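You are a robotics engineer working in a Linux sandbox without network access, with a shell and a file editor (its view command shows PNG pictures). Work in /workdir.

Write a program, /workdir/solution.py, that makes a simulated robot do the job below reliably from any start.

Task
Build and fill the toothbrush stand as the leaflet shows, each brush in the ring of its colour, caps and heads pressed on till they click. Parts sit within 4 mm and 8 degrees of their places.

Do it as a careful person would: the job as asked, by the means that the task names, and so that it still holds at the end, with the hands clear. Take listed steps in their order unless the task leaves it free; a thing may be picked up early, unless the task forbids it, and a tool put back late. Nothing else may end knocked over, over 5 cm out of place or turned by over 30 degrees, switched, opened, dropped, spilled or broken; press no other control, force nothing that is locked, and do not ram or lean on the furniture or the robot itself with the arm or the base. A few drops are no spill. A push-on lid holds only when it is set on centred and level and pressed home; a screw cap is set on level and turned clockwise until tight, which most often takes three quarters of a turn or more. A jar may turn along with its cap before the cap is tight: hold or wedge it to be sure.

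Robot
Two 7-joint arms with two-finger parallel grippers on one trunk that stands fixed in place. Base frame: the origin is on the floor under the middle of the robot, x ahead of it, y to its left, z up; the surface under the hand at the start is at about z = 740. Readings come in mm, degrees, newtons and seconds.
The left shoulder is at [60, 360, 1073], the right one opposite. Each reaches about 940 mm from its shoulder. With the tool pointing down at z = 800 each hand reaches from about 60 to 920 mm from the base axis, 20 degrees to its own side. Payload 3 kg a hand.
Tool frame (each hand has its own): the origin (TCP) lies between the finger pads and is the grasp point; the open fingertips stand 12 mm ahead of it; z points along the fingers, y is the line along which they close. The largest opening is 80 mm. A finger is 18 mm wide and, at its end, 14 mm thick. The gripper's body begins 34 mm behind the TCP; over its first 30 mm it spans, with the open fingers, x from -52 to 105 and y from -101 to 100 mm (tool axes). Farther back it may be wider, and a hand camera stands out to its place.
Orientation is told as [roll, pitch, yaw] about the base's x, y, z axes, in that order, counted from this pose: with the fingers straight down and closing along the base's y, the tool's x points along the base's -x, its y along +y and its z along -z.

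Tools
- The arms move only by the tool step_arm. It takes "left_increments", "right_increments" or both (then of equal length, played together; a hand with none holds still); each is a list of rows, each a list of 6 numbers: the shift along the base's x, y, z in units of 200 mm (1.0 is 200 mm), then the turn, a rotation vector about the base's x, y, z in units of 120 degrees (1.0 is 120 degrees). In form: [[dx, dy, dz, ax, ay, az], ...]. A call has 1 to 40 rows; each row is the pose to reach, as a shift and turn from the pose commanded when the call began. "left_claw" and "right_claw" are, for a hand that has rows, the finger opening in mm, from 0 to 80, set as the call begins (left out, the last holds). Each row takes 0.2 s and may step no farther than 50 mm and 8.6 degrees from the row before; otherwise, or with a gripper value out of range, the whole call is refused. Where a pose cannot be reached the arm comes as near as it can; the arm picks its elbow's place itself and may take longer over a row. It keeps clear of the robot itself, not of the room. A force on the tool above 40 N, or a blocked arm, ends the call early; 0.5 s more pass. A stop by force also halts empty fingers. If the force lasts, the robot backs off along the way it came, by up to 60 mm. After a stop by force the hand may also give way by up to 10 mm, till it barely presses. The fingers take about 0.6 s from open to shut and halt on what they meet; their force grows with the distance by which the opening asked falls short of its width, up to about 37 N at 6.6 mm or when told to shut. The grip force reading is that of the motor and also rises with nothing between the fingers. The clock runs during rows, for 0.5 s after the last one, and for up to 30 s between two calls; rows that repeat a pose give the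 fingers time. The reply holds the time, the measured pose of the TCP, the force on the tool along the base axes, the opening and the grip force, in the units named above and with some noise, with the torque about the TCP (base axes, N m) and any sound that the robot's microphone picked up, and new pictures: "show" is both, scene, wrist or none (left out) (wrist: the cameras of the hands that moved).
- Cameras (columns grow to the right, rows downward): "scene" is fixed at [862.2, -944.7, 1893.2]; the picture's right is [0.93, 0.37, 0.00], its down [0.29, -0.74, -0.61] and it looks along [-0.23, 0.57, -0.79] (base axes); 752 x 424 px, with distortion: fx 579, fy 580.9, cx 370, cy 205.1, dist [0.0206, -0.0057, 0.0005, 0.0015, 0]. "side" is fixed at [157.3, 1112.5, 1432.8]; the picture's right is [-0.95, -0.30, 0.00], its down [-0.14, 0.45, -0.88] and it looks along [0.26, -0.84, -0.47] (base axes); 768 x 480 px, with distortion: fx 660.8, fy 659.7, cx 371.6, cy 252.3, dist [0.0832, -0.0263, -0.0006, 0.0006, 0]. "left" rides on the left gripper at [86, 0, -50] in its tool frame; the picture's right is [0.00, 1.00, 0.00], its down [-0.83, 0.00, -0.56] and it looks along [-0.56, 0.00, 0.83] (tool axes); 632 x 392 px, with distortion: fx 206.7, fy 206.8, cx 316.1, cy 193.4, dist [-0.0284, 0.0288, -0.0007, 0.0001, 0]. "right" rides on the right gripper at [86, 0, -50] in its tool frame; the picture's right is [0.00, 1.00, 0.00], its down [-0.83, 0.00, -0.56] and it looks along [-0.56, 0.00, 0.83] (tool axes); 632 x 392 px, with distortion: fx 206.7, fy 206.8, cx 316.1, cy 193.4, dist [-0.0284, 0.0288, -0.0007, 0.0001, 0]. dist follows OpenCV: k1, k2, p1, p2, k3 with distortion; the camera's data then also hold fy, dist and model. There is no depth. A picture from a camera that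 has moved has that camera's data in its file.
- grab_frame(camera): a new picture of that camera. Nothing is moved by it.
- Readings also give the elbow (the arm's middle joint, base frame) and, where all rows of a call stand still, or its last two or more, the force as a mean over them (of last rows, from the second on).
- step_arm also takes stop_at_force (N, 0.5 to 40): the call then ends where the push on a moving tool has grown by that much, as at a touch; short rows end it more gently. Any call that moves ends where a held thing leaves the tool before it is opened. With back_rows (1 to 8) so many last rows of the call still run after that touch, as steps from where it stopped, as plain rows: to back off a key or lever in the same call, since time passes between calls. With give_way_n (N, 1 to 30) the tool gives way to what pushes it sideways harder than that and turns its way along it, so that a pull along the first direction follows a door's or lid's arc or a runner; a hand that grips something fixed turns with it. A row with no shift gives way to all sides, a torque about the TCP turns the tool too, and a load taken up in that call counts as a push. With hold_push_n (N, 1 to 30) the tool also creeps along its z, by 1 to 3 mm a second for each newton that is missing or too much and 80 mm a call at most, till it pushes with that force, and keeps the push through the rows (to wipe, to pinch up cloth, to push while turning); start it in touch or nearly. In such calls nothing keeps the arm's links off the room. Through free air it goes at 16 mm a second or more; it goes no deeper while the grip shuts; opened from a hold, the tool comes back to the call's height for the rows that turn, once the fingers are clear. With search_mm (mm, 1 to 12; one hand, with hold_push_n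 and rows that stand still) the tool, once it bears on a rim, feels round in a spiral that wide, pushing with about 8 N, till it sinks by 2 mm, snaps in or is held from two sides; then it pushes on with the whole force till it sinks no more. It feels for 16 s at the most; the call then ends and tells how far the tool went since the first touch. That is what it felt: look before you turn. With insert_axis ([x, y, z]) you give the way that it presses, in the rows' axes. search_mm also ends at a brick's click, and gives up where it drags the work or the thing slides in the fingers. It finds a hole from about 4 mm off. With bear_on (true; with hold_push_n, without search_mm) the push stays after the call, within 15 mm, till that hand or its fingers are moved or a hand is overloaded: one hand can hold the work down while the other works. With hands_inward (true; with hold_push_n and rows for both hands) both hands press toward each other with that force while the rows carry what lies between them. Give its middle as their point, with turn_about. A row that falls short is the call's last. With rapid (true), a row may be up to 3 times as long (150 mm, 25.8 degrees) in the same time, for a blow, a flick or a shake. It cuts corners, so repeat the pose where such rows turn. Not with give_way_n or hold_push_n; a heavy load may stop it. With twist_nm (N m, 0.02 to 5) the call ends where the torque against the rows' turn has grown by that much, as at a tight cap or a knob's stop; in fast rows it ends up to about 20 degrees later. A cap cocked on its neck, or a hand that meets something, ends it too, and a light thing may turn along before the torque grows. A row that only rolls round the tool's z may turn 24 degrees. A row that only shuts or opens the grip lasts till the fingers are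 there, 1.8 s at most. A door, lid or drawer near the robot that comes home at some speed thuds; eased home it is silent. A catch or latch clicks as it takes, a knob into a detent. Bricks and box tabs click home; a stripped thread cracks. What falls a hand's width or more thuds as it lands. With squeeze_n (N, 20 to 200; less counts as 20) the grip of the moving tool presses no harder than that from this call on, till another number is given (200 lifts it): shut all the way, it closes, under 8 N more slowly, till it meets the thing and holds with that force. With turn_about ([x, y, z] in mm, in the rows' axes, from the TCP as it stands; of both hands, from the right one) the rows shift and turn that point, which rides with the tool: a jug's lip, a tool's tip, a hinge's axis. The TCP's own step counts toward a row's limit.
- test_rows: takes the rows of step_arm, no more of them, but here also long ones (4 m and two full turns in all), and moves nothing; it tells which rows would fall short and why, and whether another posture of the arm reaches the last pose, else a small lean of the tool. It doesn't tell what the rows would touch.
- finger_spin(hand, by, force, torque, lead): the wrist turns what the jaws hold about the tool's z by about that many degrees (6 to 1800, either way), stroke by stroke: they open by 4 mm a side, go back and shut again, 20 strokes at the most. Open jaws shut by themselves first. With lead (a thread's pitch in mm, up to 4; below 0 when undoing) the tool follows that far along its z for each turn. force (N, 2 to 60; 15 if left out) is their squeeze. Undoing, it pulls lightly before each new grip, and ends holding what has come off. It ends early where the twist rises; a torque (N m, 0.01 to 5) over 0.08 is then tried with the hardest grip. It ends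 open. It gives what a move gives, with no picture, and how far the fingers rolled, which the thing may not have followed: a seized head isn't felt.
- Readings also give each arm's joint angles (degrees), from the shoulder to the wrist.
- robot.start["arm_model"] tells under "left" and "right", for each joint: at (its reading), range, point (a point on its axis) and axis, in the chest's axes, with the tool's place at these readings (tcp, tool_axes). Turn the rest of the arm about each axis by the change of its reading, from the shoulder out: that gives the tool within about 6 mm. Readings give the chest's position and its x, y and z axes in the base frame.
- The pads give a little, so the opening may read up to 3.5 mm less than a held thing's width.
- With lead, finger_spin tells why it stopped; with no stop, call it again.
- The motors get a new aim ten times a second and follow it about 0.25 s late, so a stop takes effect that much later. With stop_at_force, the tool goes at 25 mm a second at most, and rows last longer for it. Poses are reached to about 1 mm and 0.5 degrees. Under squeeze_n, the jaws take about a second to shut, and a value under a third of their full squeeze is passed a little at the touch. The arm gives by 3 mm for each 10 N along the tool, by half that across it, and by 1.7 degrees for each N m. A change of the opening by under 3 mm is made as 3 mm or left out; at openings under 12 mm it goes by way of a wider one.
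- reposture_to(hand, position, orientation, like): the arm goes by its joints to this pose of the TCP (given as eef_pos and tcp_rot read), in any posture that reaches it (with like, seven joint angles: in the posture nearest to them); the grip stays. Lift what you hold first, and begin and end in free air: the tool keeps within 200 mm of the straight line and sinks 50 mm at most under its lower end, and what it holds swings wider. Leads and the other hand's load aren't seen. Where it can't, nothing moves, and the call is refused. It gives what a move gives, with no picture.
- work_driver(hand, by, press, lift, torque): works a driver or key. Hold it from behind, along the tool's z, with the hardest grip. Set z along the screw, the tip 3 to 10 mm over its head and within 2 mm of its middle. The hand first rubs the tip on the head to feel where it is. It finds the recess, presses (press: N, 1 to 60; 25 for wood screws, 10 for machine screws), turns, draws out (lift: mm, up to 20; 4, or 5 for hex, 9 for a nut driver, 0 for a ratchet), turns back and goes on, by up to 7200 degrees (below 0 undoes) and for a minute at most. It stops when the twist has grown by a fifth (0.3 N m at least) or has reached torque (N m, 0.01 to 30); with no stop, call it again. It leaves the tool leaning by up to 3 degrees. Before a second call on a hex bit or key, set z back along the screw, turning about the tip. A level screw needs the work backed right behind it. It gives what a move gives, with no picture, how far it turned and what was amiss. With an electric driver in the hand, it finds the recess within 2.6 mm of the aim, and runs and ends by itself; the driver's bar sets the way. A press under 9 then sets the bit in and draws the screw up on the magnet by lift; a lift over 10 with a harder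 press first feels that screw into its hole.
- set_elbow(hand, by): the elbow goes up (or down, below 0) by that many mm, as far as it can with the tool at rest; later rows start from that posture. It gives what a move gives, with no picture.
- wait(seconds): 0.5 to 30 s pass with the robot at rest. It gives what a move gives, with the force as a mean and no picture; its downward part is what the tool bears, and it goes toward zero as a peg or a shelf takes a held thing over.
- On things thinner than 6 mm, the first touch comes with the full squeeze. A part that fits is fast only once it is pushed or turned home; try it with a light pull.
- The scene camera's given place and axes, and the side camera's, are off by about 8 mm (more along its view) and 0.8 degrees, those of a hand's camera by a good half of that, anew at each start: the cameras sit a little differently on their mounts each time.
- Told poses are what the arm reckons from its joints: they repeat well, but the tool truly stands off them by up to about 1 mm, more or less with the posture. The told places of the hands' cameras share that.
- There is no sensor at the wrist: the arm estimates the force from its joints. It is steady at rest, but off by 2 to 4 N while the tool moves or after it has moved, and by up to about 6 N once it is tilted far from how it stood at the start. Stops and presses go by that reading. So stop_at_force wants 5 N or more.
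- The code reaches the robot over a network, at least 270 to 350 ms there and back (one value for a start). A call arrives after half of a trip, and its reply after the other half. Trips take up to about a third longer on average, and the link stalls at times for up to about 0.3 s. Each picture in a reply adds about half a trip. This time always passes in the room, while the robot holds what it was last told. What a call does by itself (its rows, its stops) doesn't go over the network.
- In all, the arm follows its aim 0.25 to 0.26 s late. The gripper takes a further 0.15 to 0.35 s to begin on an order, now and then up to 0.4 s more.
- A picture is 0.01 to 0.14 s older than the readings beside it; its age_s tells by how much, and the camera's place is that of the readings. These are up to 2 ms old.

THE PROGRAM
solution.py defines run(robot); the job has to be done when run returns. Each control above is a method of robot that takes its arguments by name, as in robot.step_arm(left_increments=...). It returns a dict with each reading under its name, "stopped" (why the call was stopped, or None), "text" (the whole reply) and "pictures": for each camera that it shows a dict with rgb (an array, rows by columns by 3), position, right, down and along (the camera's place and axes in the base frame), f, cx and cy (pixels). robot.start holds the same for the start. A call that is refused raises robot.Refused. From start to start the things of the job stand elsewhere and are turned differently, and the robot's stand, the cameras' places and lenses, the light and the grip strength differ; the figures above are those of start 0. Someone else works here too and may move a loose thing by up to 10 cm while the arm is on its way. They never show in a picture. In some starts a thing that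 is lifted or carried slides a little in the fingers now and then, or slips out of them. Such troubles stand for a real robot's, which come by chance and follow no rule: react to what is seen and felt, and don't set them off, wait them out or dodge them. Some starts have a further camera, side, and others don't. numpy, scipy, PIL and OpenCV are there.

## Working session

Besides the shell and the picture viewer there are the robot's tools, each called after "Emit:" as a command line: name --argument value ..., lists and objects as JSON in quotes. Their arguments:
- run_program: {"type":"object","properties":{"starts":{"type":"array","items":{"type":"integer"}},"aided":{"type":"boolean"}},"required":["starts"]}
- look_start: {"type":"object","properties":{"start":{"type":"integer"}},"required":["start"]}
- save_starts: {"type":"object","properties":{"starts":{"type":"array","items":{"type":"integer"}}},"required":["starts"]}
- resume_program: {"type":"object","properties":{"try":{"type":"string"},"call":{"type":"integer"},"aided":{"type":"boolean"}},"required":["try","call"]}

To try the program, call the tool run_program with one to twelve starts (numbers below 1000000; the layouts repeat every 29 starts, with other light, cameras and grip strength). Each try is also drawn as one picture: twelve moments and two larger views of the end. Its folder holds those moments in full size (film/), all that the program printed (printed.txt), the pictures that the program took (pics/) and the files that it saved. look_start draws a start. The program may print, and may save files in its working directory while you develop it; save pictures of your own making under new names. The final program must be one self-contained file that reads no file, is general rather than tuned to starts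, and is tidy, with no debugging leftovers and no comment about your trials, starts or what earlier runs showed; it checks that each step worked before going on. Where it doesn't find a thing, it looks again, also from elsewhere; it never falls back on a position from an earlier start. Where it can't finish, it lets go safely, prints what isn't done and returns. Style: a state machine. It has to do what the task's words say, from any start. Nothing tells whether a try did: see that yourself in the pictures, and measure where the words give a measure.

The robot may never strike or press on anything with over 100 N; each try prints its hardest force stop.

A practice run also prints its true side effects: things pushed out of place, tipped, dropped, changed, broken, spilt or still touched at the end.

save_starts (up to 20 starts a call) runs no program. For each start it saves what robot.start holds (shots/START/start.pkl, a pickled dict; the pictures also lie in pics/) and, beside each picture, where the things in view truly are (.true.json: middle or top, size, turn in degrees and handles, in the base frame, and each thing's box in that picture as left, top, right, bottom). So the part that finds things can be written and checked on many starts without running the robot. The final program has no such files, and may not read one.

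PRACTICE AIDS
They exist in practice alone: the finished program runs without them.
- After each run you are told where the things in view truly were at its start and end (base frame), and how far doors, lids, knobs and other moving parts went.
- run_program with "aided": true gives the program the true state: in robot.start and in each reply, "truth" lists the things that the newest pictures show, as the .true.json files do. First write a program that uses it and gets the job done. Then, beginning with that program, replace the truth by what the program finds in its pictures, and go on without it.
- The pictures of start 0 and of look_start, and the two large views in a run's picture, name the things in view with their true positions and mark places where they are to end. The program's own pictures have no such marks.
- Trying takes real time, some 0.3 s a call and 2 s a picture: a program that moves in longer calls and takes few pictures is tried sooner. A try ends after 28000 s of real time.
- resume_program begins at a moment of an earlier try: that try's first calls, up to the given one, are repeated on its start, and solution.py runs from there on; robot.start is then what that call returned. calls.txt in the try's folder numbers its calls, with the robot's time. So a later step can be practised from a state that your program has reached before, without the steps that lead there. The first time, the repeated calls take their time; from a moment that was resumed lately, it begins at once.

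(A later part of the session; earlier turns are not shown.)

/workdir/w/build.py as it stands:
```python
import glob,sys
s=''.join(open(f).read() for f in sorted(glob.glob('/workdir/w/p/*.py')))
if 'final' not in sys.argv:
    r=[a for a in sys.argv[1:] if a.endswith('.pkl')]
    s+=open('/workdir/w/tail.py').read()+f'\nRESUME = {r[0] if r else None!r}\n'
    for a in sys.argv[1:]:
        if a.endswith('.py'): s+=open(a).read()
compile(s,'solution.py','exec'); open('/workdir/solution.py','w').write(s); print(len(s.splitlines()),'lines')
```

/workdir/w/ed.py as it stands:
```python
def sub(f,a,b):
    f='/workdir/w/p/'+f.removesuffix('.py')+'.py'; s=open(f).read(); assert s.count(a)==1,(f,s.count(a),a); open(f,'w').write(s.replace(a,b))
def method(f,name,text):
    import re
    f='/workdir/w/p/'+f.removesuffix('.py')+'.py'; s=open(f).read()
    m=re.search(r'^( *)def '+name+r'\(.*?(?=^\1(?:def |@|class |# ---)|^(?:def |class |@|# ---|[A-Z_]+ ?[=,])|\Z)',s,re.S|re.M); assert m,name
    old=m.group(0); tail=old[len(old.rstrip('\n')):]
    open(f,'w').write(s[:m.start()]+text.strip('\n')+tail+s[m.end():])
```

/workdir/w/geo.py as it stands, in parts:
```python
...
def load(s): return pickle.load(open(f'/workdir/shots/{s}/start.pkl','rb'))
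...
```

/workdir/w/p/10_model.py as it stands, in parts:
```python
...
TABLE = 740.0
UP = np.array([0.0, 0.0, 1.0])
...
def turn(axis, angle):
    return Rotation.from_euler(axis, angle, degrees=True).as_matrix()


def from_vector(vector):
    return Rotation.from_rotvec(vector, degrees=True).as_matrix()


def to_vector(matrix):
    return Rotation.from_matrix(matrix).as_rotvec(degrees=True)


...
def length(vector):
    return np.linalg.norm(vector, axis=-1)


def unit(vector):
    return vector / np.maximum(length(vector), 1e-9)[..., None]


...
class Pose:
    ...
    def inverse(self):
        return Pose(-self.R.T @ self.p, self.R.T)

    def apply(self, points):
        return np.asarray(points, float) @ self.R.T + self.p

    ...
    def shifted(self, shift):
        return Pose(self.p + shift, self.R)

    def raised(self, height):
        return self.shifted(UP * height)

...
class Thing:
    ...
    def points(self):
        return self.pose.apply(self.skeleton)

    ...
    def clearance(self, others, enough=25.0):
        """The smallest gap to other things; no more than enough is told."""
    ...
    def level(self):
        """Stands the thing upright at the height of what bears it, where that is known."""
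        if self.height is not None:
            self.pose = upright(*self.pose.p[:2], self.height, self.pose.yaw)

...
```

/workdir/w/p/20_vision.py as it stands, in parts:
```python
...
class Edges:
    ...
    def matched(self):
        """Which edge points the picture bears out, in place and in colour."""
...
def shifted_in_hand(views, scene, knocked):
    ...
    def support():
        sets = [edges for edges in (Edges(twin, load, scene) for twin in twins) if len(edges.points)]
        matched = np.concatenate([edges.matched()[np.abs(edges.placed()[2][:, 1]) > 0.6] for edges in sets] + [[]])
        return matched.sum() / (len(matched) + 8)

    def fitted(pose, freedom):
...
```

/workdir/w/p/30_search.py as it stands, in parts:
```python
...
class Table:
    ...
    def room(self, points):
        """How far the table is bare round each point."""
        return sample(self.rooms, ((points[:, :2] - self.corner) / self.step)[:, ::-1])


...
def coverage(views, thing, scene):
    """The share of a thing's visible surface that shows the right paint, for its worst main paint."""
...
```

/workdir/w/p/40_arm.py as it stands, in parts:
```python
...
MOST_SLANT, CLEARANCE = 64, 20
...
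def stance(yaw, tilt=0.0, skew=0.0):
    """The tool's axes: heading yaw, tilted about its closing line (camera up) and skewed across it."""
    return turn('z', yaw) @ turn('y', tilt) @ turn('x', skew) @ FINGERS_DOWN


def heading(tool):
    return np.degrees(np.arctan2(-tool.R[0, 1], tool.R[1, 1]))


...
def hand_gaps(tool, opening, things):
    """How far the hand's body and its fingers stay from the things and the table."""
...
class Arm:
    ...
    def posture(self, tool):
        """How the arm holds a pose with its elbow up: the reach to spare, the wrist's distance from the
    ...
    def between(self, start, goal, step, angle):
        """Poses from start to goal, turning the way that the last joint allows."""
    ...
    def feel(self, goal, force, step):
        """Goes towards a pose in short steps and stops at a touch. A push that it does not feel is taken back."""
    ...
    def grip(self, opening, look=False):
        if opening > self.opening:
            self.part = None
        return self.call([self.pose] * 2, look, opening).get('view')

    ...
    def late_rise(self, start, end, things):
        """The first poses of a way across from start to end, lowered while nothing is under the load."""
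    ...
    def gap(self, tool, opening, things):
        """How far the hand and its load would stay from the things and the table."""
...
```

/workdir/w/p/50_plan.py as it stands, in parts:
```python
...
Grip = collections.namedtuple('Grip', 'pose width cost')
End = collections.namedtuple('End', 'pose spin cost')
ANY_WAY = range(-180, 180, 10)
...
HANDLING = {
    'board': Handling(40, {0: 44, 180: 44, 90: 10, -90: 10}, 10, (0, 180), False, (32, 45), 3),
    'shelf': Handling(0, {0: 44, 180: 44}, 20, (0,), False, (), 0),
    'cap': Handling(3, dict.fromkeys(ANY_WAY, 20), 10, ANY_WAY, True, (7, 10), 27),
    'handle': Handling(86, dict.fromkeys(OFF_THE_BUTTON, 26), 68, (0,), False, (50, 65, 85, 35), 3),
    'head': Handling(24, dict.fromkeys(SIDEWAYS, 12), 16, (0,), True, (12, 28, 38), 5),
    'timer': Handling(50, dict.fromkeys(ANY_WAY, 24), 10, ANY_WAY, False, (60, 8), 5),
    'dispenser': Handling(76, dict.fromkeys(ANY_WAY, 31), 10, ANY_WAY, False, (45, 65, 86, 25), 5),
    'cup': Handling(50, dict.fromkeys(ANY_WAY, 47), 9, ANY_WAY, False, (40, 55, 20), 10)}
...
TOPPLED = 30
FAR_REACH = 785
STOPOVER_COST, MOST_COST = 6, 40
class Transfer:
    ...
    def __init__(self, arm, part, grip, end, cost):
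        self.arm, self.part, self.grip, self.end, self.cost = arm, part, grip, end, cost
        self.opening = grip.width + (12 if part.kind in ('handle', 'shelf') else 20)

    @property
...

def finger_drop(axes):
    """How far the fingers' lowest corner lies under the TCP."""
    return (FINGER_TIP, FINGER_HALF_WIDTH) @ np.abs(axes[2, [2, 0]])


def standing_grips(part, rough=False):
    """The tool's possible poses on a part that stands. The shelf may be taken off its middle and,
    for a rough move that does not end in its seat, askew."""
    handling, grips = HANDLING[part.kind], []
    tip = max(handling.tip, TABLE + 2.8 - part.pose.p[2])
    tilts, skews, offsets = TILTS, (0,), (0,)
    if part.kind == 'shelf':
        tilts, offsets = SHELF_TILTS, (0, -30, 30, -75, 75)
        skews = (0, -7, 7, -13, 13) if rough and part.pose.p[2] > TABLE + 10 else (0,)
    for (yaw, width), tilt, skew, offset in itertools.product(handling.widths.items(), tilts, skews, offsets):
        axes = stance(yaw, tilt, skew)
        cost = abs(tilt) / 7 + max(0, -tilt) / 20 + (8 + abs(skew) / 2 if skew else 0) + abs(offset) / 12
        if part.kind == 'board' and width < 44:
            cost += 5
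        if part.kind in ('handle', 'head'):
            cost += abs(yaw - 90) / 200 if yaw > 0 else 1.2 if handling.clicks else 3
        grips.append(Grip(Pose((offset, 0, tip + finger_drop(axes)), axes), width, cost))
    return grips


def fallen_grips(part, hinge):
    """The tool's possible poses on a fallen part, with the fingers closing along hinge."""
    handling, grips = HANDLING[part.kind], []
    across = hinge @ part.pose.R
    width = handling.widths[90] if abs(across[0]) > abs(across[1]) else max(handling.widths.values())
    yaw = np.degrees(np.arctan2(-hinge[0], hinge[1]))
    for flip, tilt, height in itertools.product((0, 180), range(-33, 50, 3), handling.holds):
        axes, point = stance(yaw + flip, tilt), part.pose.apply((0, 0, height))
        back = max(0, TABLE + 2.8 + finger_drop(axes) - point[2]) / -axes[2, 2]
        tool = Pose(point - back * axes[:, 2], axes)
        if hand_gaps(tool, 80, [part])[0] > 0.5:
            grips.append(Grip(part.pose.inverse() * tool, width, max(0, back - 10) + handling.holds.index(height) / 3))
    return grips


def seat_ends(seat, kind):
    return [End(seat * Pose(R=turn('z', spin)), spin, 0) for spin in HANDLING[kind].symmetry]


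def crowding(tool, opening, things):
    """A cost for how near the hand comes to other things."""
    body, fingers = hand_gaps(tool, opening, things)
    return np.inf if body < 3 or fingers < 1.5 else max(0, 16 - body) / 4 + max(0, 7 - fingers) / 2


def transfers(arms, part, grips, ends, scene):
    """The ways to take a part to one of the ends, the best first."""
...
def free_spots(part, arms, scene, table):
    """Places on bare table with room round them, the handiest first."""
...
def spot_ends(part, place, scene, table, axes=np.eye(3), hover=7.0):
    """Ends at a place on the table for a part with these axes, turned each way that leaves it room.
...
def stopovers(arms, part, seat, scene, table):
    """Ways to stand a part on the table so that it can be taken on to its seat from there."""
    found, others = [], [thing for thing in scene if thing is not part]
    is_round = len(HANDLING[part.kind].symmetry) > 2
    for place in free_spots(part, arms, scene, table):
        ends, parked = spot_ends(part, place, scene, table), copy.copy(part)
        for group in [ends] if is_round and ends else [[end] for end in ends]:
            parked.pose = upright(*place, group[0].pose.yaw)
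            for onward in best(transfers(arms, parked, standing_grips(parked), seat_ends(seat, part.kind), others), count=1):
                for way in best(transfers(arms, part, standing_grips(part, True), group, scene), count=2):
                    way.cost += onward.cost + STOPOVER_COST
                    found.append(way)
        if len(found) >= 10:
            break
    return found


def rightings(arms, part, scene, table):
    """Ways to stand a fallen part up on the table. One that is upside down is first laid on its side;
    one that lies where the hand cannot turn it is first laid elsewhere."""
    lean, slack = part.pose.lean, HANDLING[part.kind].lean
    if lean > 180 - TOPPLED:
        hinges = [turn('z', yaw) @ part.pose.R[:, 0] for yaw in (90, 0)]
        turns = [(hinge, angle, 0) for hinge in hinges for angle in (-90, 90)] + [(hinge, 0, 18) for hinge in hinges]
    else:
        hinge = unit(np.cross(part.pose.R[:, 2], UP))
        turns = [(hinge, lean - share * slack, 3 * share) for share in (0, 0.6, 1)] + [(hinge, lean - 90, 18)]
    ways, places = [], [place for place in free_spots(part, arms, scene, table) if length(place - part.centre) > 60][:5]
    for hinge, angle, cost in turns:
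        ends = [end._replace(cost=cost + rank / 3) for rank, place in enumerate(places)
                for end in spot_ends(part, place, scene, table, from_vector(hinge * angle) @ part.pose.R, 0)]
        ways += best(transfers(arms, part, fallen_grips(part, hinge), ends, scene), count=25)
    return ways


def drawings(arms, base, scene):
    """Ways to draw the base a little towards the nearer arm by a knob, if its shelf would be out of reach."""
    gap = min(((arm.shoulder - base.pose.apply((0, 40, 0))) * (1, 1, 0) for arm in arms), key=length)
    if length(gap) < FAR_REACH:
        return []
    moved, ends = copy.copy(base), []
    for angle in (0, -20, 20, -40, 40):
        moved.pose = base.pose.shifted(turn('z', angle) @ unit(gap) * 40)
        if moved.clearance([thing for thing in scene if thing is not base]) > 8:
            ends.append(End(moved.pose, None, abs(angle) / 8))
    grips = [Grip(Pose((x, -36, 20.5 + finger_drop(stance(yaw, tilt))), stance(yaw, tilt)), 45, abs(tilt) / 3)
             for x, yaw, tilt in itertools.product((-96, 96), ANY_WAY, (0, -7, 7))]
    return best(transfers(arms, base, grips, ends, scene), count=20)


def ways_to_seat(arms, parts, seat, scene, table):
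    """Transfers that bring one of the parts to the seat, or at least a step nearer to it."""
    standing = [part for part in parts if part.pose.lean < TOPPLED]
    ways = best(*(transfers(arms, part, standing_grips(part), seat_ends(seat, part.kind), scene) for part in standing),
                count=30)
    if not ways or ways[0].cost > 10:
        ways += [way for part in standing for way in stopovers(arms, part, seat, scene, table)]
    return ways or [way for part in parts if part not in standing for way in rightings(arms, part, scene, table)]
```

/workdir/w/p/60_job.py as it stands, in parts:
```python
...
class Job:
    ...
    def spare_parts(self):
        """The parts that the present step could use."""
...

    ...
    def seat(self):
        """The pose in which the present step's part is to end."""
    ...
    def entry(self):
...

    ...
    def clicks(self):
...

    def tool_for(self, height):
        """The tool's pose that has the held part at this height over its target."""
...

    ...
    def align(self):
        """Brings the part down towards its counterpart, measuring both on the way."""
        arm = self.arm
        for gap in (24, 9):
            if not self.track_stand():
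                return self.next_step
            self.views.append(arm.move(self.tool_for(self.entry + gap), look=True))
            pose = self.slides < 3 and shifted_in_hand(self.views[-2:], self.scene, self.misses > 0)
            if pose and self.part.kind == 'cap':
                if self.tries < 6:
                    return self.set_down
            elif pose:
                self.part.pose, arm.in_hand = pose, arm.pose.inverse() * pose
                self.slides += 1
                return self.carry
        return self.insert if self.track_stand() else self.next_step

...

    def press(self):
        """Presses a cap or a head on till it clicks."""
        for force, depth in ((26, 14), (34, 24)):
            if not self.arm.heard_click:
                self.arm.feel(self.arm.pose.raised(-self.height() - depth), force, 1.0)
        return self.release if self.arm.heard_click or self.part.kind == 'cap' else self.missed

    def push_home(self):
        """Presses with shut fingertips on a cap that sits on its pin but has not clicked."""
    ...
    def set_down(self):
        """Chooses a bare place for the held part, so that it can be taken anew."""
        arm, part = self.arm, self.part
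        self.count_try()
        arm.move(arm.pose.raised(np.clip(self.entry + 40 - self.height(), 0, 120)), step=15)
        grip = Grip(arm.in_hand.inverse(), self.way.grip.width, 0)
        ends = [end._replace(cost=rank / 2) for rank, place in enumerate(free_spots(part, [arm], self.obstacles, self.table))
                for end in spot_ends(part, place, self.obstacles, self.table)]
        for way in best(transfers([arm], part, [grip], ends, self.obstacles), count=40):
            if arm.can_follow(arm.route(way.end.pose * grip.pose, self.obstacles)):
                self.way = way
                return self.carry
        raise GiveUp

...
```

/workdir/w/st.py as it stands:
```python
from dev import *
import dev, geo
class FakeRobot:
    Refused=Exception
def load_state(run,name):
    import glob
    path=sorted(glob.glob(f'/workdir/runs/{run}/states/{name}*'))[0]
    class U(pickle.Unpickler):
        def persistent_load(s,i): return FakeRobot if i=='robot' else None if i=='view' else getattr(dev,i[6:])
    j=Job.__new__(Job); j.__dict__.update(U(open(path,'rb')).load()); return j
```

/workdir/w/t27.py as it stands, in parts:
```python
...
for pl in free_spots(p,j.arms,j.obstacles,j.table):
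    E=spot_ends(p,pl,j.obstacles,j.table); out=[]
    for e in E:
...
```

```bash
cd /workdir/w; cat > e1.py <<'EOF'
from ed import *
sub('20_vision',"""        return matched.sum() / (len(matched) + 8)
""","""        slide = abs(load.pose.p[2] - start.p[2])
        return matched.sum() / (len(matched) + 8) + 0.2 * coverage(twins[1:2], load, scene) - 0.004 * slide
""")
method('60_job','press','''
    def press(self):
        """Presses a cap or a head on till it clicks."""
        for force, depth in ((26, 14), (34, 24)):
            if not self.arm.heard_click:
                self.arm.feel(self.arm.pose.raised(-max(0, self.height()) - depth), force, 1.0)
        return self.release
''')
sub('60_job',"""        arm = self.arm
        self.setbacks.append((arm, heading(arm.pose)))
        with contextlib.suppress(Blocked, self.robot.Refused):
            arm.move(arm.pose.raised(40))
""","""        arm = self.arm
        if arm.part and self.clicks and arm.heard_click:
            return self.release
        self.setbacks.append((arm, heading(arm.pose)))
        with contextlib.suppress(Blocked, self.robot.Refused):
            arm.move(arm.corner(arm.pose.raised(40), 0)[-1])
""")
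# reach-aware corners
method('40_arm','route','''
    def corner(self, tool, depth):
        """The pose itself or, if it is out of reach, one up to depth lower and one nearer that are not."""
        def reachable(way, limit):
            poses = [tool.shifted(way * distance) for distance in np.arange(0, limit, 5)]
            return next((pose for pose in poses if self.posture(pose).spare > 4), tool.shifted(way * limit))

        if self.posture(tool).spare > 4:
            return [tool]
        return [reachable(-UP, depth), reachable(unit((self.shoulder - tool.p) * (1, 1, 0)), 100)]

    def route(self, goal, things, opening=None):
        """Up, across and down to a pose: as low as keeps the hand and its load clear of the things."""
        others = [thing for thing in things if thing is not self.part]
        opening, best = max(self.opening, opening or 0), (-np.inf, None)
        for pull, height in itertools.product((0, 120), np.arange(min(self.pose.p[2], goal.p[2]), 1130, 20)):
            rises = [(pose, max(0, height - pose.p[2])) for pose in (self.pose, goal)]
            start, end = (self.corner(pose.raised(rise), rise) for pose, rise in rises)
            way = start + [pose.raised(rise).shifted((-pull, 0, 0)) for pose, rise in rises if pull] + end[::-1]
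            least = np.inf
            for tool in (tool for a, b in zip(way, way[1:]) for tool in [a] + self.between(a, b, 25, 12)):
                least = min(least, self.gap(tool, opening, others))
                if least < best[0]:
                    break
            if least > best[0]:
                best = least, way + [goal]
            if least > CLEARANCE:
                break
        way = [self.pose] + (self.late_rise(*best[1][:2], others) + best[1][1:] if self.part else best[1])
        return [b for a, b in zip(way, way[1:]) if b is goal or length(b.p - a.p) + length(to_vector(b.R @ a.R.T)) > 1]
''')
# fallen grips
sub('50_plan',"(0, 180), False, (32, 45), 3)","(0, 180), False, (32, 45, 20), 3)")
sub('50_plan',"False, (50, 65, 85, 35), 3)","False, (50, 65, 85, 35, 57, 42, 75, 25, 15), 3)")
sub('50_plan',"True, (12, 28, 38), 5)","True, (12, 28, 38, 20, 46), 5)")
sub('50_plan',"False, (45, 65, 86, 25), 5)","False, (45, 65, 86, 25, 55, 35, 12), 5)")
sub('50_plan',"""        self.opening = grip.width + (12 if part.kind in ('handle', 'shelf') else 20)
""","""        self.opening = opening_for(part, grip.width)
""")
sub('50_plan',"""def finger_drop(axes):""",'''def opening_for(part, width):
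    """How far the fingers open to go round a part: less for those that lie close to others."""
    return width + (12 if part.kind in ('handle', 'shelf') or part.pose.lean > TOPPLED else 20)


def finger_drop(axes):''')
method('50_plan','fallen_grips','''
def fallen_grips(part, hinge, scene):
    """The tool's best poses on a fallen part for each slant, with the fingers closing along hinge.
    The fingertips go nearly down to what bears the part, or else only just past its middle."""
    handling, grips, others = HANDLING[part.kind], [], [thing for thing in scene if thing is not part]
    across = hinge @ part.pose.R
    width = handling.widths[90] if abs(across[0]) > abs(across[1]) else max(handling.widths.values())
    yaw, bottom = np.degrees(np.arctan2(-hinge[0], hinge[1])), part.points[:, 2].min()
    for flip, tilt in itertools.product((0, 180), range(-33, 50, 3)):
        axes, found = stance(yaw + flip, tilt), []
        for (rank, height), shallow in itertools.product(enumerate(handling.holds), (False, True)):
            point = part.pose.apply((0, 0, height))
            back = max(0, max(bottom + 2.8, shallow * (point[2] - 5)) + finger_drop(axes) - point[2]) / -axes[2, 2]
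            tool, cost = Pose(point - back * axes[:, 2], axes), max(0, back - 10) + rank / 3 + 2 * shallow
            total = cost + crowding(tool, opening_for(part, width), others)
            if total < MOST_COST and hand_gaps(tool, 80, [part])[0] > 0.5:
                found.append((total, Grip(part.pose.inverse() * tool, width, cost)))
        grips += [grip for _, grip in sorted(found, key=lambda entry: entry[0])[:3]]
    return grips
''')
method('50_plan','rightings','''
def rightings(arms, part, scene, table):
    """Ways to stand a fallen part up on the table. One that is upside down is first laid on its side;
    one that lies where the hand cannot turn it is first laid elsewhere."""
    lean, slack = part.pose.lean, HANDLING[part.kind].lean
    if lean > 180 - TOPPLED:
        hinges = [turn('z', yaw) @ part.pose.R[:, 0] for yaw in (90, 0)]
        turns = [(-90, 0), (90, 0), (0, 18)]
    else:
        hinges = [unit(np.cross(part.pose.R[:, 2], UP))]
        turns = [(lean - share * slack, 3 * share) for share in (0, 0.6, 1)] + [(lean - 90, 18)]
    ways, places = [], [place for place in free_spots(part, arms, scene, table) if length(place - part.centre) > 60][:5]
    for hinge in hinges:
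        grips = fallen_grips(part, hinge, scene)
        for angle, cost in turns:
            ends = table_ends(part, places, scene, table, from_vector(hinge * angle) @ part.pose.R, 0, cost)
            ways += best(transfers(arms, part, grips, ends, scene), count=25)
    return ways


def clearings(arms, part, scene, table):
    """Ways to stand aside the nearest loose part that can be taken, so that the hand can get at this one."""
    loose = [thing for thing in scene if thing.kind in HANDLING and thing.group[0].kind != 'base' and thing is not part]
    for thing in sorted(loose, key=lambda thing: thing.clearance([part], 70)):
        if thing.clearance([part], 70) < 70:
            if thing.pose.lean < TOPPLED:
                ends = table_ends(thing, free_spots(thing, arms, scene, table)[:4], scene, table)
                ways = best(transfers(arms, thing, standing_grips(thing, True), ends, scene), count=20)
            else:
                ways = rightings(arms, thing, scene, table)
            if ways:
                return ways
    return []
''')
method('50_plan','spot_ends','''
def table_ends(part, places, scene, table, axes=np.eye(3), hover=7.0, cost=0.0):
    """Ends at these places on the table for a part with these axes, turned each way that leaves it room.
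    They hover a little, as the fingers may touch down first."""
    ends, trial = [], copy.copy(part)
    for (rank, place), yaw in itertools.product(enumerate(places), range(-180, 180, 30)):
        trial.pose = Pose(place, turn('z', yaw) @ axes)
        trial.pose = trial.pose.raised(TABLE + hover - trial.points[:, 2].min())
        if table.room(trial.points).min() > 10 and trial.clearance([t for t in scene if t is not part]) > 20:
            ends.append(End(trial.pose, None, cost + rank / 3))
    return ends
''')
sub('50_plan',"spot_ends(part, place, scene, table), copy.copy(part)","table_ends(part, [place], scene, table), copy.copy(part)")
sub('60_job',"""        ends = [end._replace(cost=rank / 2) for rank, place in enumerate(free_spots(part, [arm], self.obstacles, self.table))
                for end in spot_ends(part, place, self.obstacles, self.table)]
""","""        ends = table_ends(part, free_spots(part, [arm], self.obstacles, self.table), self.obstacles, self.table)
""")
method('50_plan','drawings','''
def drawings(arms, base, scene):
    """Ways to draw the base a little nearer by a knob, if its shelf would be out of reach."""
    if min(length((arm.shoulder - base.pose.apply((0, 40, 0)))[:2]) for arm in arms) < FAR_REACH:
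        return []
    moved, ends = copy.copy(base), []
    for angle in (0, -20, 20, -40, 40):
        moved.pose = base.pose.shifted(turn('z', angle) @ (-DRAW, 0, 0))
        if moved.clearance([thing for thing in scene if thing is not base]) > 8:
            ends.append(End(moved.pose, None, abs(angle) / 4))
    grips = [Grip(Pose((x, -36, 20.5 + finger_drop(stance(yaw, tilt))), stance(yaw, tilt)), 45, abs(tilt) / 3)
             for x, yaw, tilt in itertools.product((-96, 96), ANY_WAY, (0, -7, 7))]
    return best(transfers(arms, base, grips, ends, scene), count=20)
''')
sub('50_plan',"FAR_REACH = 785","FAR_REACH, DRAW = 785, 44")
method('50_plan','ways_to_seat','''
def ways_to_seat(arms, parts, seat, scene, table):
    """Transfers that bring one of the parts to the seat, or at least a step nearer to it."""
    def direct(rough):
        return best(*(transfers(arms, part, standing_grips(part, rough), seat_ends(seat, part.kind), scene)
                      for part in standing), count=30)

    standing = [part for part in parts if part.pose.lean < TOPPLED]
    ways = direct(False)
    if not ways or ways[0].cost > 10:
        ways += [way for part in standing for way in stopovers(arms, part, seat, scene, table)]
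    return ways or direct(True) \\
        or [way for part in parts if part not in standing for way in rightings(arms, part, scene, table)] \\
        or [way for part in parts for way in clearings(arms, part, scene, table)]
''')
sub('50_plan','''"""The tool's possible poses on a part that stands. The shelf may be taken off its middle and,
    for a rough move that does not end in its seat, askew."""''','''"""The tool's possible poses on a part that stands. The shelf may be taken off its middle and,
    where a rough hold has to do, askew."""''')
EOF
python3 e1.py; cat > t23.py <<'EOF'
from st import *
for a in sys.argv[1:]:
    j=load_state(*a.split(':')); t0=time.time()
    for t in j.base.group: t.level()
    W=sorted(ways_to_seat(j.arms,j.spare_parts(),j.seat(),j.obstacles,j.table),key=lambda w:w.cost)
    print(a,len(W),'%.0fs'%(time.time()-t0),j.step)
    for w in W[:4]:
        a=w.part.pose*w.grip.pose; b=w.end.pose*w.grip.pose
        print('  ',w.part,w.arm.name,'%.1f'%w.cost,w.end.spin,w.end.pose.p,'yaw %.0f lean %.0f'%(w.end.pose.yaw,w.end.pose.lean),'grip',w.grip.pose.p,'h%.0f/%.0f > /%.0f'%(heading(a),180-a.lean,180-b.lean),'spare %.0f %.0f'%(w.arm.posture(a).spare,w.arm.posture(b).spare),np.round(hand_gaps(a,w.opening,[t for t in j.obstacles if t is not w.part]),1))
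EOF
ls ../runs/021_start173/states | tail -4; python3 t23.py 021_start181:0235_plan 021_start210:0081_plan 021_start173:$(ls ../runs/021_start173/states | grep plan | tail -1)
```

```text
0298_carry.pkl
0302_carry.pkl
0314_plan.pkl
0316_plan.pkl
021_start181:0235_plan 25 9s Step(kind='handle', colour='blue', place=(26.0, 40, 8))
   blue handle right 25.5 None [ 620.   -150.    752.77] yaw -110 lean 90 grip [ 7.51  2.22 49.32] h86/3 > /5 spare 120 184 [6.3 2.5]
   blue handle right 25.8 None [ 620.   -150.    752.77] yaw -110 lean 90 grip [ 7.9   2.34 48.85] h86/6 > /8 spare 119 187 [4.8 2.6]
   blue handle right 25.8 None [ 620.   -150.    752.77] yaw -110 lean 90 grip [ 7.54  2.23 35.14] h86/3 > /1 spare 121 182 [6.4 3.7]
   blue handle right 25.9 None [ 620.   -150.    752.77] yaw -110 lean 90 grip [ 7.09  2.1  49.75] h86/0 > /2 spare 121 180 [4.9 2.3]
021_start210:0081_plan 5 2s Step(kind='shelf', colour='white', place=(0, 40, 66))
   shelf left 29.4 0 [ 816.59 -108.72  806.  ] yaw -88 lean 0 grip [-30.     0.    15.06] h94/37 > /37 spare 13 9 [25.   5.4]
   shelf left 29.6 0 [ 816.59 -108.72  806.  ] yaw -88 lean 0 grip [-75.    0.   13.9] h-90/19 > /19 spare 21 12 [25.   4.5]
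   shelf left 31.7 0 [ 816.59 -108.72  806.  ] yaw -88 lean 0 grip [-75.     0.    14.51] h91/25 > /25 spare 17 19 [25.   3.1]
   shelf left 31.9 0 [ 816.59 -108.72  806.  ] yaw -88 lean 0 grip [-75.     0.    14.89] h93/31 > /31 spare 12 25 [25.   3.1]
021_start173:0316_plan.pkl 25 8s Step(kind='head', colour='green', place=(-26.0, 40, 120))
   green head right 20.1 None [ 510.   -130.    747.59] yaw -89 lean 90 grip [-7.08 -5.8  13.78] h-49/12 > /11 spare 286 269 [25.   8.5]
   green head right 20.1 None [ 510.   -130.    747.59] yaw -89 lean 90 grip [-7.33 -6.   14.36] h-49/15 > /14 spare 279 264 [18.4  8.5]
   green head right 20.2 None [ 510.   -130.    747.59] yaw -59 lean 90 grip [-7.08 -5.8  13.78] h-49/12 > /11 spare 286 250 [25.   8.5]
   green head right 20.2 None [ 510.   -130.    747.59] yaw -59 lean 90 grip [-7.33 -6.   14.36] h-49/15 > /14 spare 279 242 [18.4  8.5]
```

```bash
cd /workdir/w; cat > t28.py <<'EOF'
from st import *
j=load_state('021_start165','0292_carry'); a=j.arm; t0=time.time()
W=a.route(j.tool_for(j.entry+40),j.obstacles); print(time.time()-t0)
for p in W: print(p.p,'%.0f'%a.posture(p).spare,'%.1f'%a.gap(p,a.opening,j.obstacles))
print(min(a.gap(t,a.opening,j.obstacles) for x,y in zip(W,W[1:]) for t in a.between(x,y,8,5)))
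EOF
python3 t28.py; sed -n '232,238p' ../runs/021_start181/calls.txt | cut -c1-150; python3 build.py /workdir/runs/021_start181/states/0235_plan.pkl
```

```text
1.1533329486846924
[479.8 169.4 843.1] 326 25.0
[562.94 128.05 843.1 ] 233 25.0
[ 562.94  128.05 1023.1 ] 207 25.0
[ 750.02   35.01 1023.1 ] 7 25.0
[763.59  28.62 958.1 ] 4 25.0
[763.59  28.62 861.08] 11 5.2
5.19726131139542
232 608.6 s step_arm
233 609.5 s test_rows
234 615.3 s step_arm
235 618.9 s step_arm
236 631.1 s step_arm
237 632.6 s step_arm
238 637.5 s step_arm
2104 lines
```

Emit:
resume_program --try "021_start181" --call 235

```text
start 181: the program ran to its end; ended at 1229 s after 226 calls; force stops 0; side effects: none; picture: runs/022_start181/film.png
truly, at the start (base frame, mm): bamboo base middle [808.0, -97.0, 753.0], turned -84.0 degrees; side board middle [667.0, 252.0, 784.0], turned -95.0 degrees; rinsing cup middle [582.0, 25.0, 775.0], turned 85.0 degrees; side board middle [662.0, 192.0, 784.0], turned -95.0 degrees; rinsing cup middle [550.0, 194.0, 775.0], turned 67.0 degrees; brush shelf middle [870.0, 286.0, 762.0], turned -93.0 degrees; pink brush handle middle [768.0, -428.0, 810.0], turned -94.0 degrees; green brush handle middle [776.0, -328.0, 810.0], turned -94.0 degrees; blue brush handle middle [765.0, -478.0, 810.0], turned -94.0 degrees; orange brush handle middle [772.0, -378.0, 810.0], turned -94.0 degrees; toothpaste dispenser middle [538.0, -205.0, 789.0], turned 115.0 degrees; sand timer middle [650.0, 3.0, 774.0], turned 136.0 degrees; pin cap middle [704.0, 81.0, 747.0], turned -28.0 degrees; pin cap middle [668.0, 388.0, 747.0], turned -32.0 degrees; pink brush head middle [722.0, -374.0, 778.0], turned -94.0 degrees; green brush head middle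 [715.0, -474.0, 778.0], turned -94.0 degrees
truly, at the end (base frame, mm): bamboo base middle [771.0, -110.0, 753.0], turned -84.0 degrees; side board middle [824.0, -227.0, 787.0], turned -84.0 degrees; rinsing cup middle [725.0, -19.0, 793.0], turned 111.0 degrees; side board middle [798.0, 16.0, 787.0], turned -84.0 degrees; rinsing cup middle [745.0, -210.0, 793.0], turned 66.0 degrees; brush shelf middle [812.0, -105.0, 811.0], turned -84.0 degrees; pink brush handle middle [803.0, -28.0, 812.0], turned -84.0 degrees; green brush handle middle [809.0, -80.0, 812.0], turned -85.0 degrees; blue brush handle middle [814.0, -131.0, 812.0], turned -82.0 degrees; orange brush handle middle [819.0, -183.0, 812.0], turned -88.0 degrees; toothpaste dispenser middle [732.0, -87.0, 797.0], turned 110.0 degrees; sand timer middle [739.0, -142.0, 782.0], turned 137.0 degrees; pin cap middle [824.0, -227.0, 823.0], turned -42.0 degrees; pin cap middle [798.0, 16.0, 823.0], turned -125.0 degrees; pink brush head middle [802.0, -28.0, 892.0], turned -84.0 degrees; green brush head middle [807.0, -80.0, 892.0], turned -85.0 degrees
plan #235 handle ; plan #257 handle ; plan #281 handle ; shift #309 handle; The stand is built and filled.
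| placed 17 calls 461 cpu 89
```

```bash
cd /workdir/w; python3 build.py; tail -3 ../solution.py; grep "^== approach\|^== missed\|SHIFT\|^== back\|^== set" ../runs/022_start181/log.txt | cut -c1-170
```

```text
2104 lines
        _pk.dump(_G['views'], open('views.pkl', 'wb')); print(f"| placed {len(j.placed)} calls {_G['n']} cpu {_tm.process_time()-t0:.0f}")

RESUME = None
== approach #236 ('handle', 'blue', 26.0) blue handle right cost 25.5 spin None end [ 620.  -150.   752.8] tilt 3>5
== approach #260 ('handle', 'blue', 26.0) blue handle left cost 12.8 spin None end [650.  90. 740.] tilt 27>63
== approach #284 ('handle', 'blue', 26.0) blue handle right cost 3.3 spin 0 end [ 814.4 -130.   748. ] tilt 14>14
== approach #301 ('handle', 'orange', 78.0) orange handle right cost 2.3 spin 0 end [ 820.2 -181.8  748. ] tilt 7>7
  SHIFT [0.  0.  3.3] r[-0.  0.  0.]
== approach #318 ('head', 'pink', -78.0) pink head right cost 7.8 spin 0 end [802.9 -26.5 860. ] tilt 14>14
== approach #335 ('head', 'green', -26.0) green head right cost 3.5 spin 0 end [808.  -78.9 860. ] tilt 14>14
== approach #352 ('head', 'blue', 26.0) blue head right cost 3.4 spin 0 end [ 814.9 -130.5  860. ] tilt 14>14
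== approach #370 ('head', 'orange', 78.0) orange head right cost 3.0 spin 0 end [ 820.1 -182.5  860. ] tilt 7>7
== approach #388 ('timer', 'white', 28) timer right cost 2.7 spin 100 end [ 738.3 -140.9  748. ] tilt 14>14
== approach #403 ('dispenser', 'white', -28) dispenser right cost 0.5 spin 80 end [732.8 -85.3 748. ] tilt 0>0
== approach #420 ('cup', 'white', -96) cup left cost 1.5 spin 110 end [725.3 -17.6 758. ] tilt 7>7
== approach #436 ('cup', 'white', 96) cup right cost 2.0 spin 80 end [ 745.1 -209.1  758. ] tilt 7>7
```

Emit:
run_program --starts '[239,194,202,268]'

```text
start 239: the program ran to its end; ended at 413 s after 146 calls; force stops 0; side effects: none; picture: runs/023_start239/film.png
truly, at the start (base frame, mm): bamboo base middle [808.0, -97.0, 753.0], turned -84.0 degrees; side board middle [667.0, 252.0, 784.0], turned -95.0 degrees; rinsing cup middle [582.0, 25.0, 775.0], turned 85.0 degrees; side board middle [662.0, 192.0, 784.0], turned -95.0 degrees; rinsing cup middle [550.0, 195.0, 775.0], turned 67.0 degrees; brush shelf middle [870.0, 286.0, 762.0], turned -93.0 degrees; pink brush handle middle [769.0, -428.0, 810.0], turned -94.0 degrees; green brush handle middle [776.0, -328.0, 810.0], turned -94.0 degrees; blue brush handle middle [765.0, -477.0, 810.0], turned -94.0 degrees; orange brush handle middle [772.0, -378.0, 810.0], turned -94.0 degrees; toothpaste dispenser middle [538.0, -205.0, 789.0], turned 115.0 degrees; sand timer middle [650.0, 3.0, 774.0], turned 136.0 degrees; pin cap middle [704.0, 81.0, 747.0], turned -28.0 degrees; pin cap middle [668.0, 388.0, 747.0], turned -32.0 degrees; pink brush head middle [722.0, -374.0, 778.0], turned -94.0 degrees; green brush head middle [715.0, -474.0,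 778.0], turned -94.0 degrees
truly, at the end (base frame, mm): bamboo base middle [777.0, -101.0, 753.0], turned -90.0 degrees; side board middle [816.0, 23.0, 787.0], turned -90.0 degrees; rinsing cup middle [582.0, 25.0, 775.0], turned 85.0 degrees; side board middle [818.0, -223.0, 787.0], turned -90.0 degrees; rinsing cup middle [550.0, 195.0, 775.0], turned 67.0 degrees; brush shelf middle [859.0, -108.0, 779.0], turned -77.0 degrees; pink brush handle middle [769.0, -428.0, 810.0], turned -94.0 degrees; green brush handle middle [776.0, -328.0, 810.0], turned -94.0 degrees; blue brush handle middle [765.0, -477.0, 810.0], turned -94.0 degrees; orange brush handle middle [772.0, -378.0, 810.0], turned -94.0 degrees; toothpaste dispenser middle [538.0, -205.0, 789.0], turned 115.0 degrees; sand timer middle [650.0, 3.0, 774.0], turned 136.0 degrees; pin cap middle [704.0, 81.0, 747.0], turned -28.0 degrees; pin cap middle [668.0, 388.0, 747.0], turned -32.0 degrees; pink brush head middle [722.0, -374.0, 778.0], turned -94.0 degrees; green brush head middle [715.0, -474.0, 778.0], turned -94.0 degrees
find #40 None base [808.1 ; missed #101 shelf height 20.5 ; missed #106 shelf height 20.7 ; shift #110 shelf; shift #113 shelf; missed #119 shelf height 18.3 ; shift #121 shelf; missed #130 shelf height 16.4 ; shift #133 shelf; missed #140 shelf height 19.6 ; set_down #140 shelf ; give_up #141 shelf ; set_down #141 shelf ; give_up #142 shelf ; Not done: shelf, cap, cap, pink handle, green handle, blue handle, orange handle, pink head, green head, blue head, orange head, timer, dispenser, cup, cup.
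| placed 2 calls 146 cpu 50

start 194: the program ran to its end; ended at 1019 s after 366 calls; force stops 0; side effects: none; picture: runs/023_start194/film.png
truly, at the start (base frame, mm): bamboo base middle [724.0, 8.0, 753.0], turned 80.0 degrees; side board middle [581.0, 301.0, 784.0], turned -77.0 degrees; rinsing cup middle [569.0, -76.0, 775.0], turned -25.0 degrees; side board middle [594.0, 242.0, 784.0], turned -77.0 degrees; rinsing cup middle [512.0, 84.0, 775.0], turned 176.0 degrees; brush shelf middle [768.0, 352.0, 762.0], turned -84.0 degrees; pink brush handle middle [800.0, -370.0, 810.0], turned -106.0 degrees; green brush handle middle [828.0, -273.0, 810.0], turned -106.0 degrees; blue brush handle middle [786.0, -418.0, 810.0], turned -106.0 degrees; orange brush handle middle [814.0, -322.0, 810.0], turned -106.0 degrees; toothpaste dispenser middle [601.0, -215.0, 789.0], turned -40.0 degrees; sand timer middle [703.0, -173.0, 774.0], turned 101.0 degrees; pin cap middle [486.0, 277.0, 747.0], turned -17.0 degrees; pin cap middle [496.0, 144.0, 747.0], turned 74.0 degrees; pink brush head middle [766.0, -308.0, 778.0], turned -106.0 degrees; green brush head middle [738.0, -404.0, 778.0], turned -106.0 degrees
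truly, at the end (base frame, mm): bamboo base middle [724.0, 8.0, 753.0], turned 80.0 degrees; side board middle [707.0, 135.0, 787.0], turned -101.0 degrees; rinsing cup middle [777.0, 95.0, 793.0], turned -120.0 degrees; side board middle [663.0, -105.0, 787.0], turned -101.0 degrees; rinsing cup middle [742.0, -93.0, 793.0], turned 178.0 degrees; brush shelf middle [685.0, 15.0, 811.0], turned 80.0 degrees; pink brush handle middle [671.0, -61.0, 812.0], turned 80.0 degrees; green brush handle middle [679.0, -11.0, 812.0], turned 78.0 degrees; blue brush handle middle [690.0, 40.0, 812.0], turned 79.0 degrees; orange brush handle middle [698.0, 91.0, 812.0], turned 80.0 degrees; toothpaste dispenser middle [754.0, -26.0, 797.0], turned -40.0 degrees; sand timer middle [764.0, 29.0, 782.0], turned 105.0 degrees; pin cap middle [663.0, -105.0, 823.0], turned -16.0 degrees; pin cap middle [707.0, 135.0, 823.0], turned 76.0 degrees; pink brush head middle [673.0, -61.0, 892.0], turned 79.0 degrees; green brush head middle [681.0, -11.0, 892.0], turned 81.0 degrees
shift #187 handle; plan #291 timer ; The stand is built and filled.
| placed 17 calls 366 cpu 151

start 202: the program ran to its end; ended at 907 s after 374 calls; force stops 0; side effects: none; picture: runs/023_start202/film.png
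truly, at the start (base frame, mm): bamboo base middle [683.0, -32.0, 753.0], turned -83.0 degrees; side board middle [665.0, 267.0, 784.0], turned -80.0 degrees; rinsing cup middle [493.0, 94.0, 775.0], turned 33.0 degrees; side board middle [675.0, 208.0, 784.0], turned -80.0 degrees; rinsing cup middle [575.0, 223.0, 775.0], turned -7.0 degrees; brush shelf middle [782.0, 319.0, 762.0], turned -100.0 degrees; pink brush handle middle [813.0, -371.0, 810.0], turned -103.0 degrees; green brush handle middle [835.0, -274.0, 810.0], turned -103.0 degrees; blue brush handle middle [802.0, -420.0, 810.0], turned -103.0 degrees; orange brush handle middle [824.0, -323.0, 810.0], turned -103.0 degrees; toothpaste dispenser middle [596.0, -362.0, 789.0], turned -166.0 degrees; sand timer middle [690.0, -328.0, 774.0], turned 4.0 degrees; pin cap middle [824.0, 149.0, 747.0], turned -121.0 degrees; pin cap middle [516.0, 176.0, 747.0], turned 150.0 degrees; pink brush head middle [775.0, -311.0, 778.0], turned -103.0 degrees; green brush head middle [753.0, -409.0, 778.0], turned -103.0 degrees
truly, at the end (base frame, mm): bamboo base middle [683.0, -32.0, 753.0], turned -83.0 degrees; side board middle [739.0, -148.0, 787.0], turned -83.0 degrees; rinsing cup middle [659.0, -132.0, 793.0], turned 39.0 degrees; side board middle [708.0, 94.0, 787.0], turned -83.0 degrees; rinsing cup middle [636.0, 59.0, 793.0], turned 47.0 degrees; brush shelf middle [724.0, -26.0, 811.0], turned -83.0 degrees; pink brush handle middle [714.0, 51.0, 812.0], turned -83.0 degrees; green brush handle middle [720.0, -1.0, 812.0], turned -83.0 degrees; blue brush handle middle [726.0, -53.0, 812.0], turned -83.0 degrees; orange brush handle middle [733.0, -104.0, 812.0], turned -84.0 degrees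; toothpaste dispenser middle [644.0, -9.0, 797.0], turned -168.0 degrees; sand timer middle [652.0, -64.0, 782.0], turned 33.0 degrees; pin cap middle [708.0, 94.0, 823.0], turned -123.0 degrees; pin cap middle [739.0, -148.0, 823.0], turned 129.0 degrees; pink brush head middle [713.0, 51.0, 892.0], turned -83.0 degrees; green brush head middle [719.0, -1.0, 892.0], turned -83.0 degrees
plan #122 cap ; The stand is built and filled.
| placed 17 calls 374 cpu 111

start 268: the program ran to its end; ended at 1363 s after 524 calls; force stops 0; side effects: none; picture: runs/023_start268/film.png
truly, at the start (base frame, mm): bamboo base middle [808.0, -97.0, 753.0], turned -84.0 degrees; side board middle [667.0, 252.0, 784.0], turned -95.0 degrees; rinsing cup middle [582.0, 25.0, 775.0], turned 85.0 degrees; side board middle [662.0, 192.0, 784.0], turned -95.0 degrees; rinsing cup middle [550.0, 195.0, 775.0], turned 67.0 degrees; brush shelf middle [870.0, 286.0, 762.0], turned -93.0 degrees; pink brush handle middle [769.0, -428.0, 810.0], turned -94.0 degrees; green brush handle middle [776.0, -328.0, 810.0], turned -94.0 degrees; blue brush handle middle [765.0, -477.0, 810.0], turned -94.0 degrees; orange brush handle middle [772.0, -378.0, 810.0], turned -94.0 degrees; toothpaste dispenser middle [538.0, -205.0, 789.0], turned 115.0 degrees; sand timer middle [650.0, 3.0, 774.0], turned 136.0 degrees; pin cap middle [704.0, 81.0, 747.0], turned -28.0 degrees; pin cap middle [668.0, 388.0, 747.0], turned -32.0 degrees; pink brush head middle [722.0, -374.0, 778.0], turned -94.0 degrees; green brush head middle [715.0, -474.0, 778.0], turned -94.0 degrees
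truly, at the end (base frame, mm): bamboo base middle [768.0, -99.0, 753.0], turned -84.0 degrees; side board middle [820.0, -216.0, 787.0], turned -84.0 degrees; rinsing cup middle [722.0, -7.0, 793.0], turned 94.0 degrees; side board middle [796.0, 27.0, 787.0], turned -84.0 degrees; rinsing cup middle [742.0, -198.0, 793.0], turned 69.0 degrees; brush shelf middle [809.0, -95.0, 811.0], turned -84.0 degrees; pink brush handle middle [800.0, -18.0, 812.0], turned -85.0 degrees; green brush handle middle [806.0, -69.0, 812.0], turned -85.0 degrees; blue brush handle middle [811.0, -121.0, 812.0], turned -84.0 degrees; orange brush handle middle [816.0, -172.0, 812.0], turned -85.0 degrees; toothpaste dispenser middle [729.0, -75.0, 797.0], turned 113.0 degrees; sand timer middle [734.0, -130.0, 782.0], turned 132.0 degrees; pin cap middle [820.0, -216.0, 823.0], turned -41.0 degrees; pin cap middle [796.0, 27.0, 823.0], turned -117.0 degrees; pink brush head middle [799.0, -18.0, 892.0], turned -84.0 degrees; green brush head middle [804.0, -69.0, 892.0], turned -85.0 degrees
find #37 None base [807.5 ; plan #74 board ; slipped #84 board ; find #86 board board [ 587.; plan #100 board ; plan #120 board ; plan #146 board ; plan #168 board ; plan #192 board ; shift #203 board; plan #227 shelf ; slipped #431 timer ; find #433 timer timer [658.3; plan #448 timer ; shift #458 timer; The stand is built and filled.
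| placed 17 calls 524 cpu 171
```

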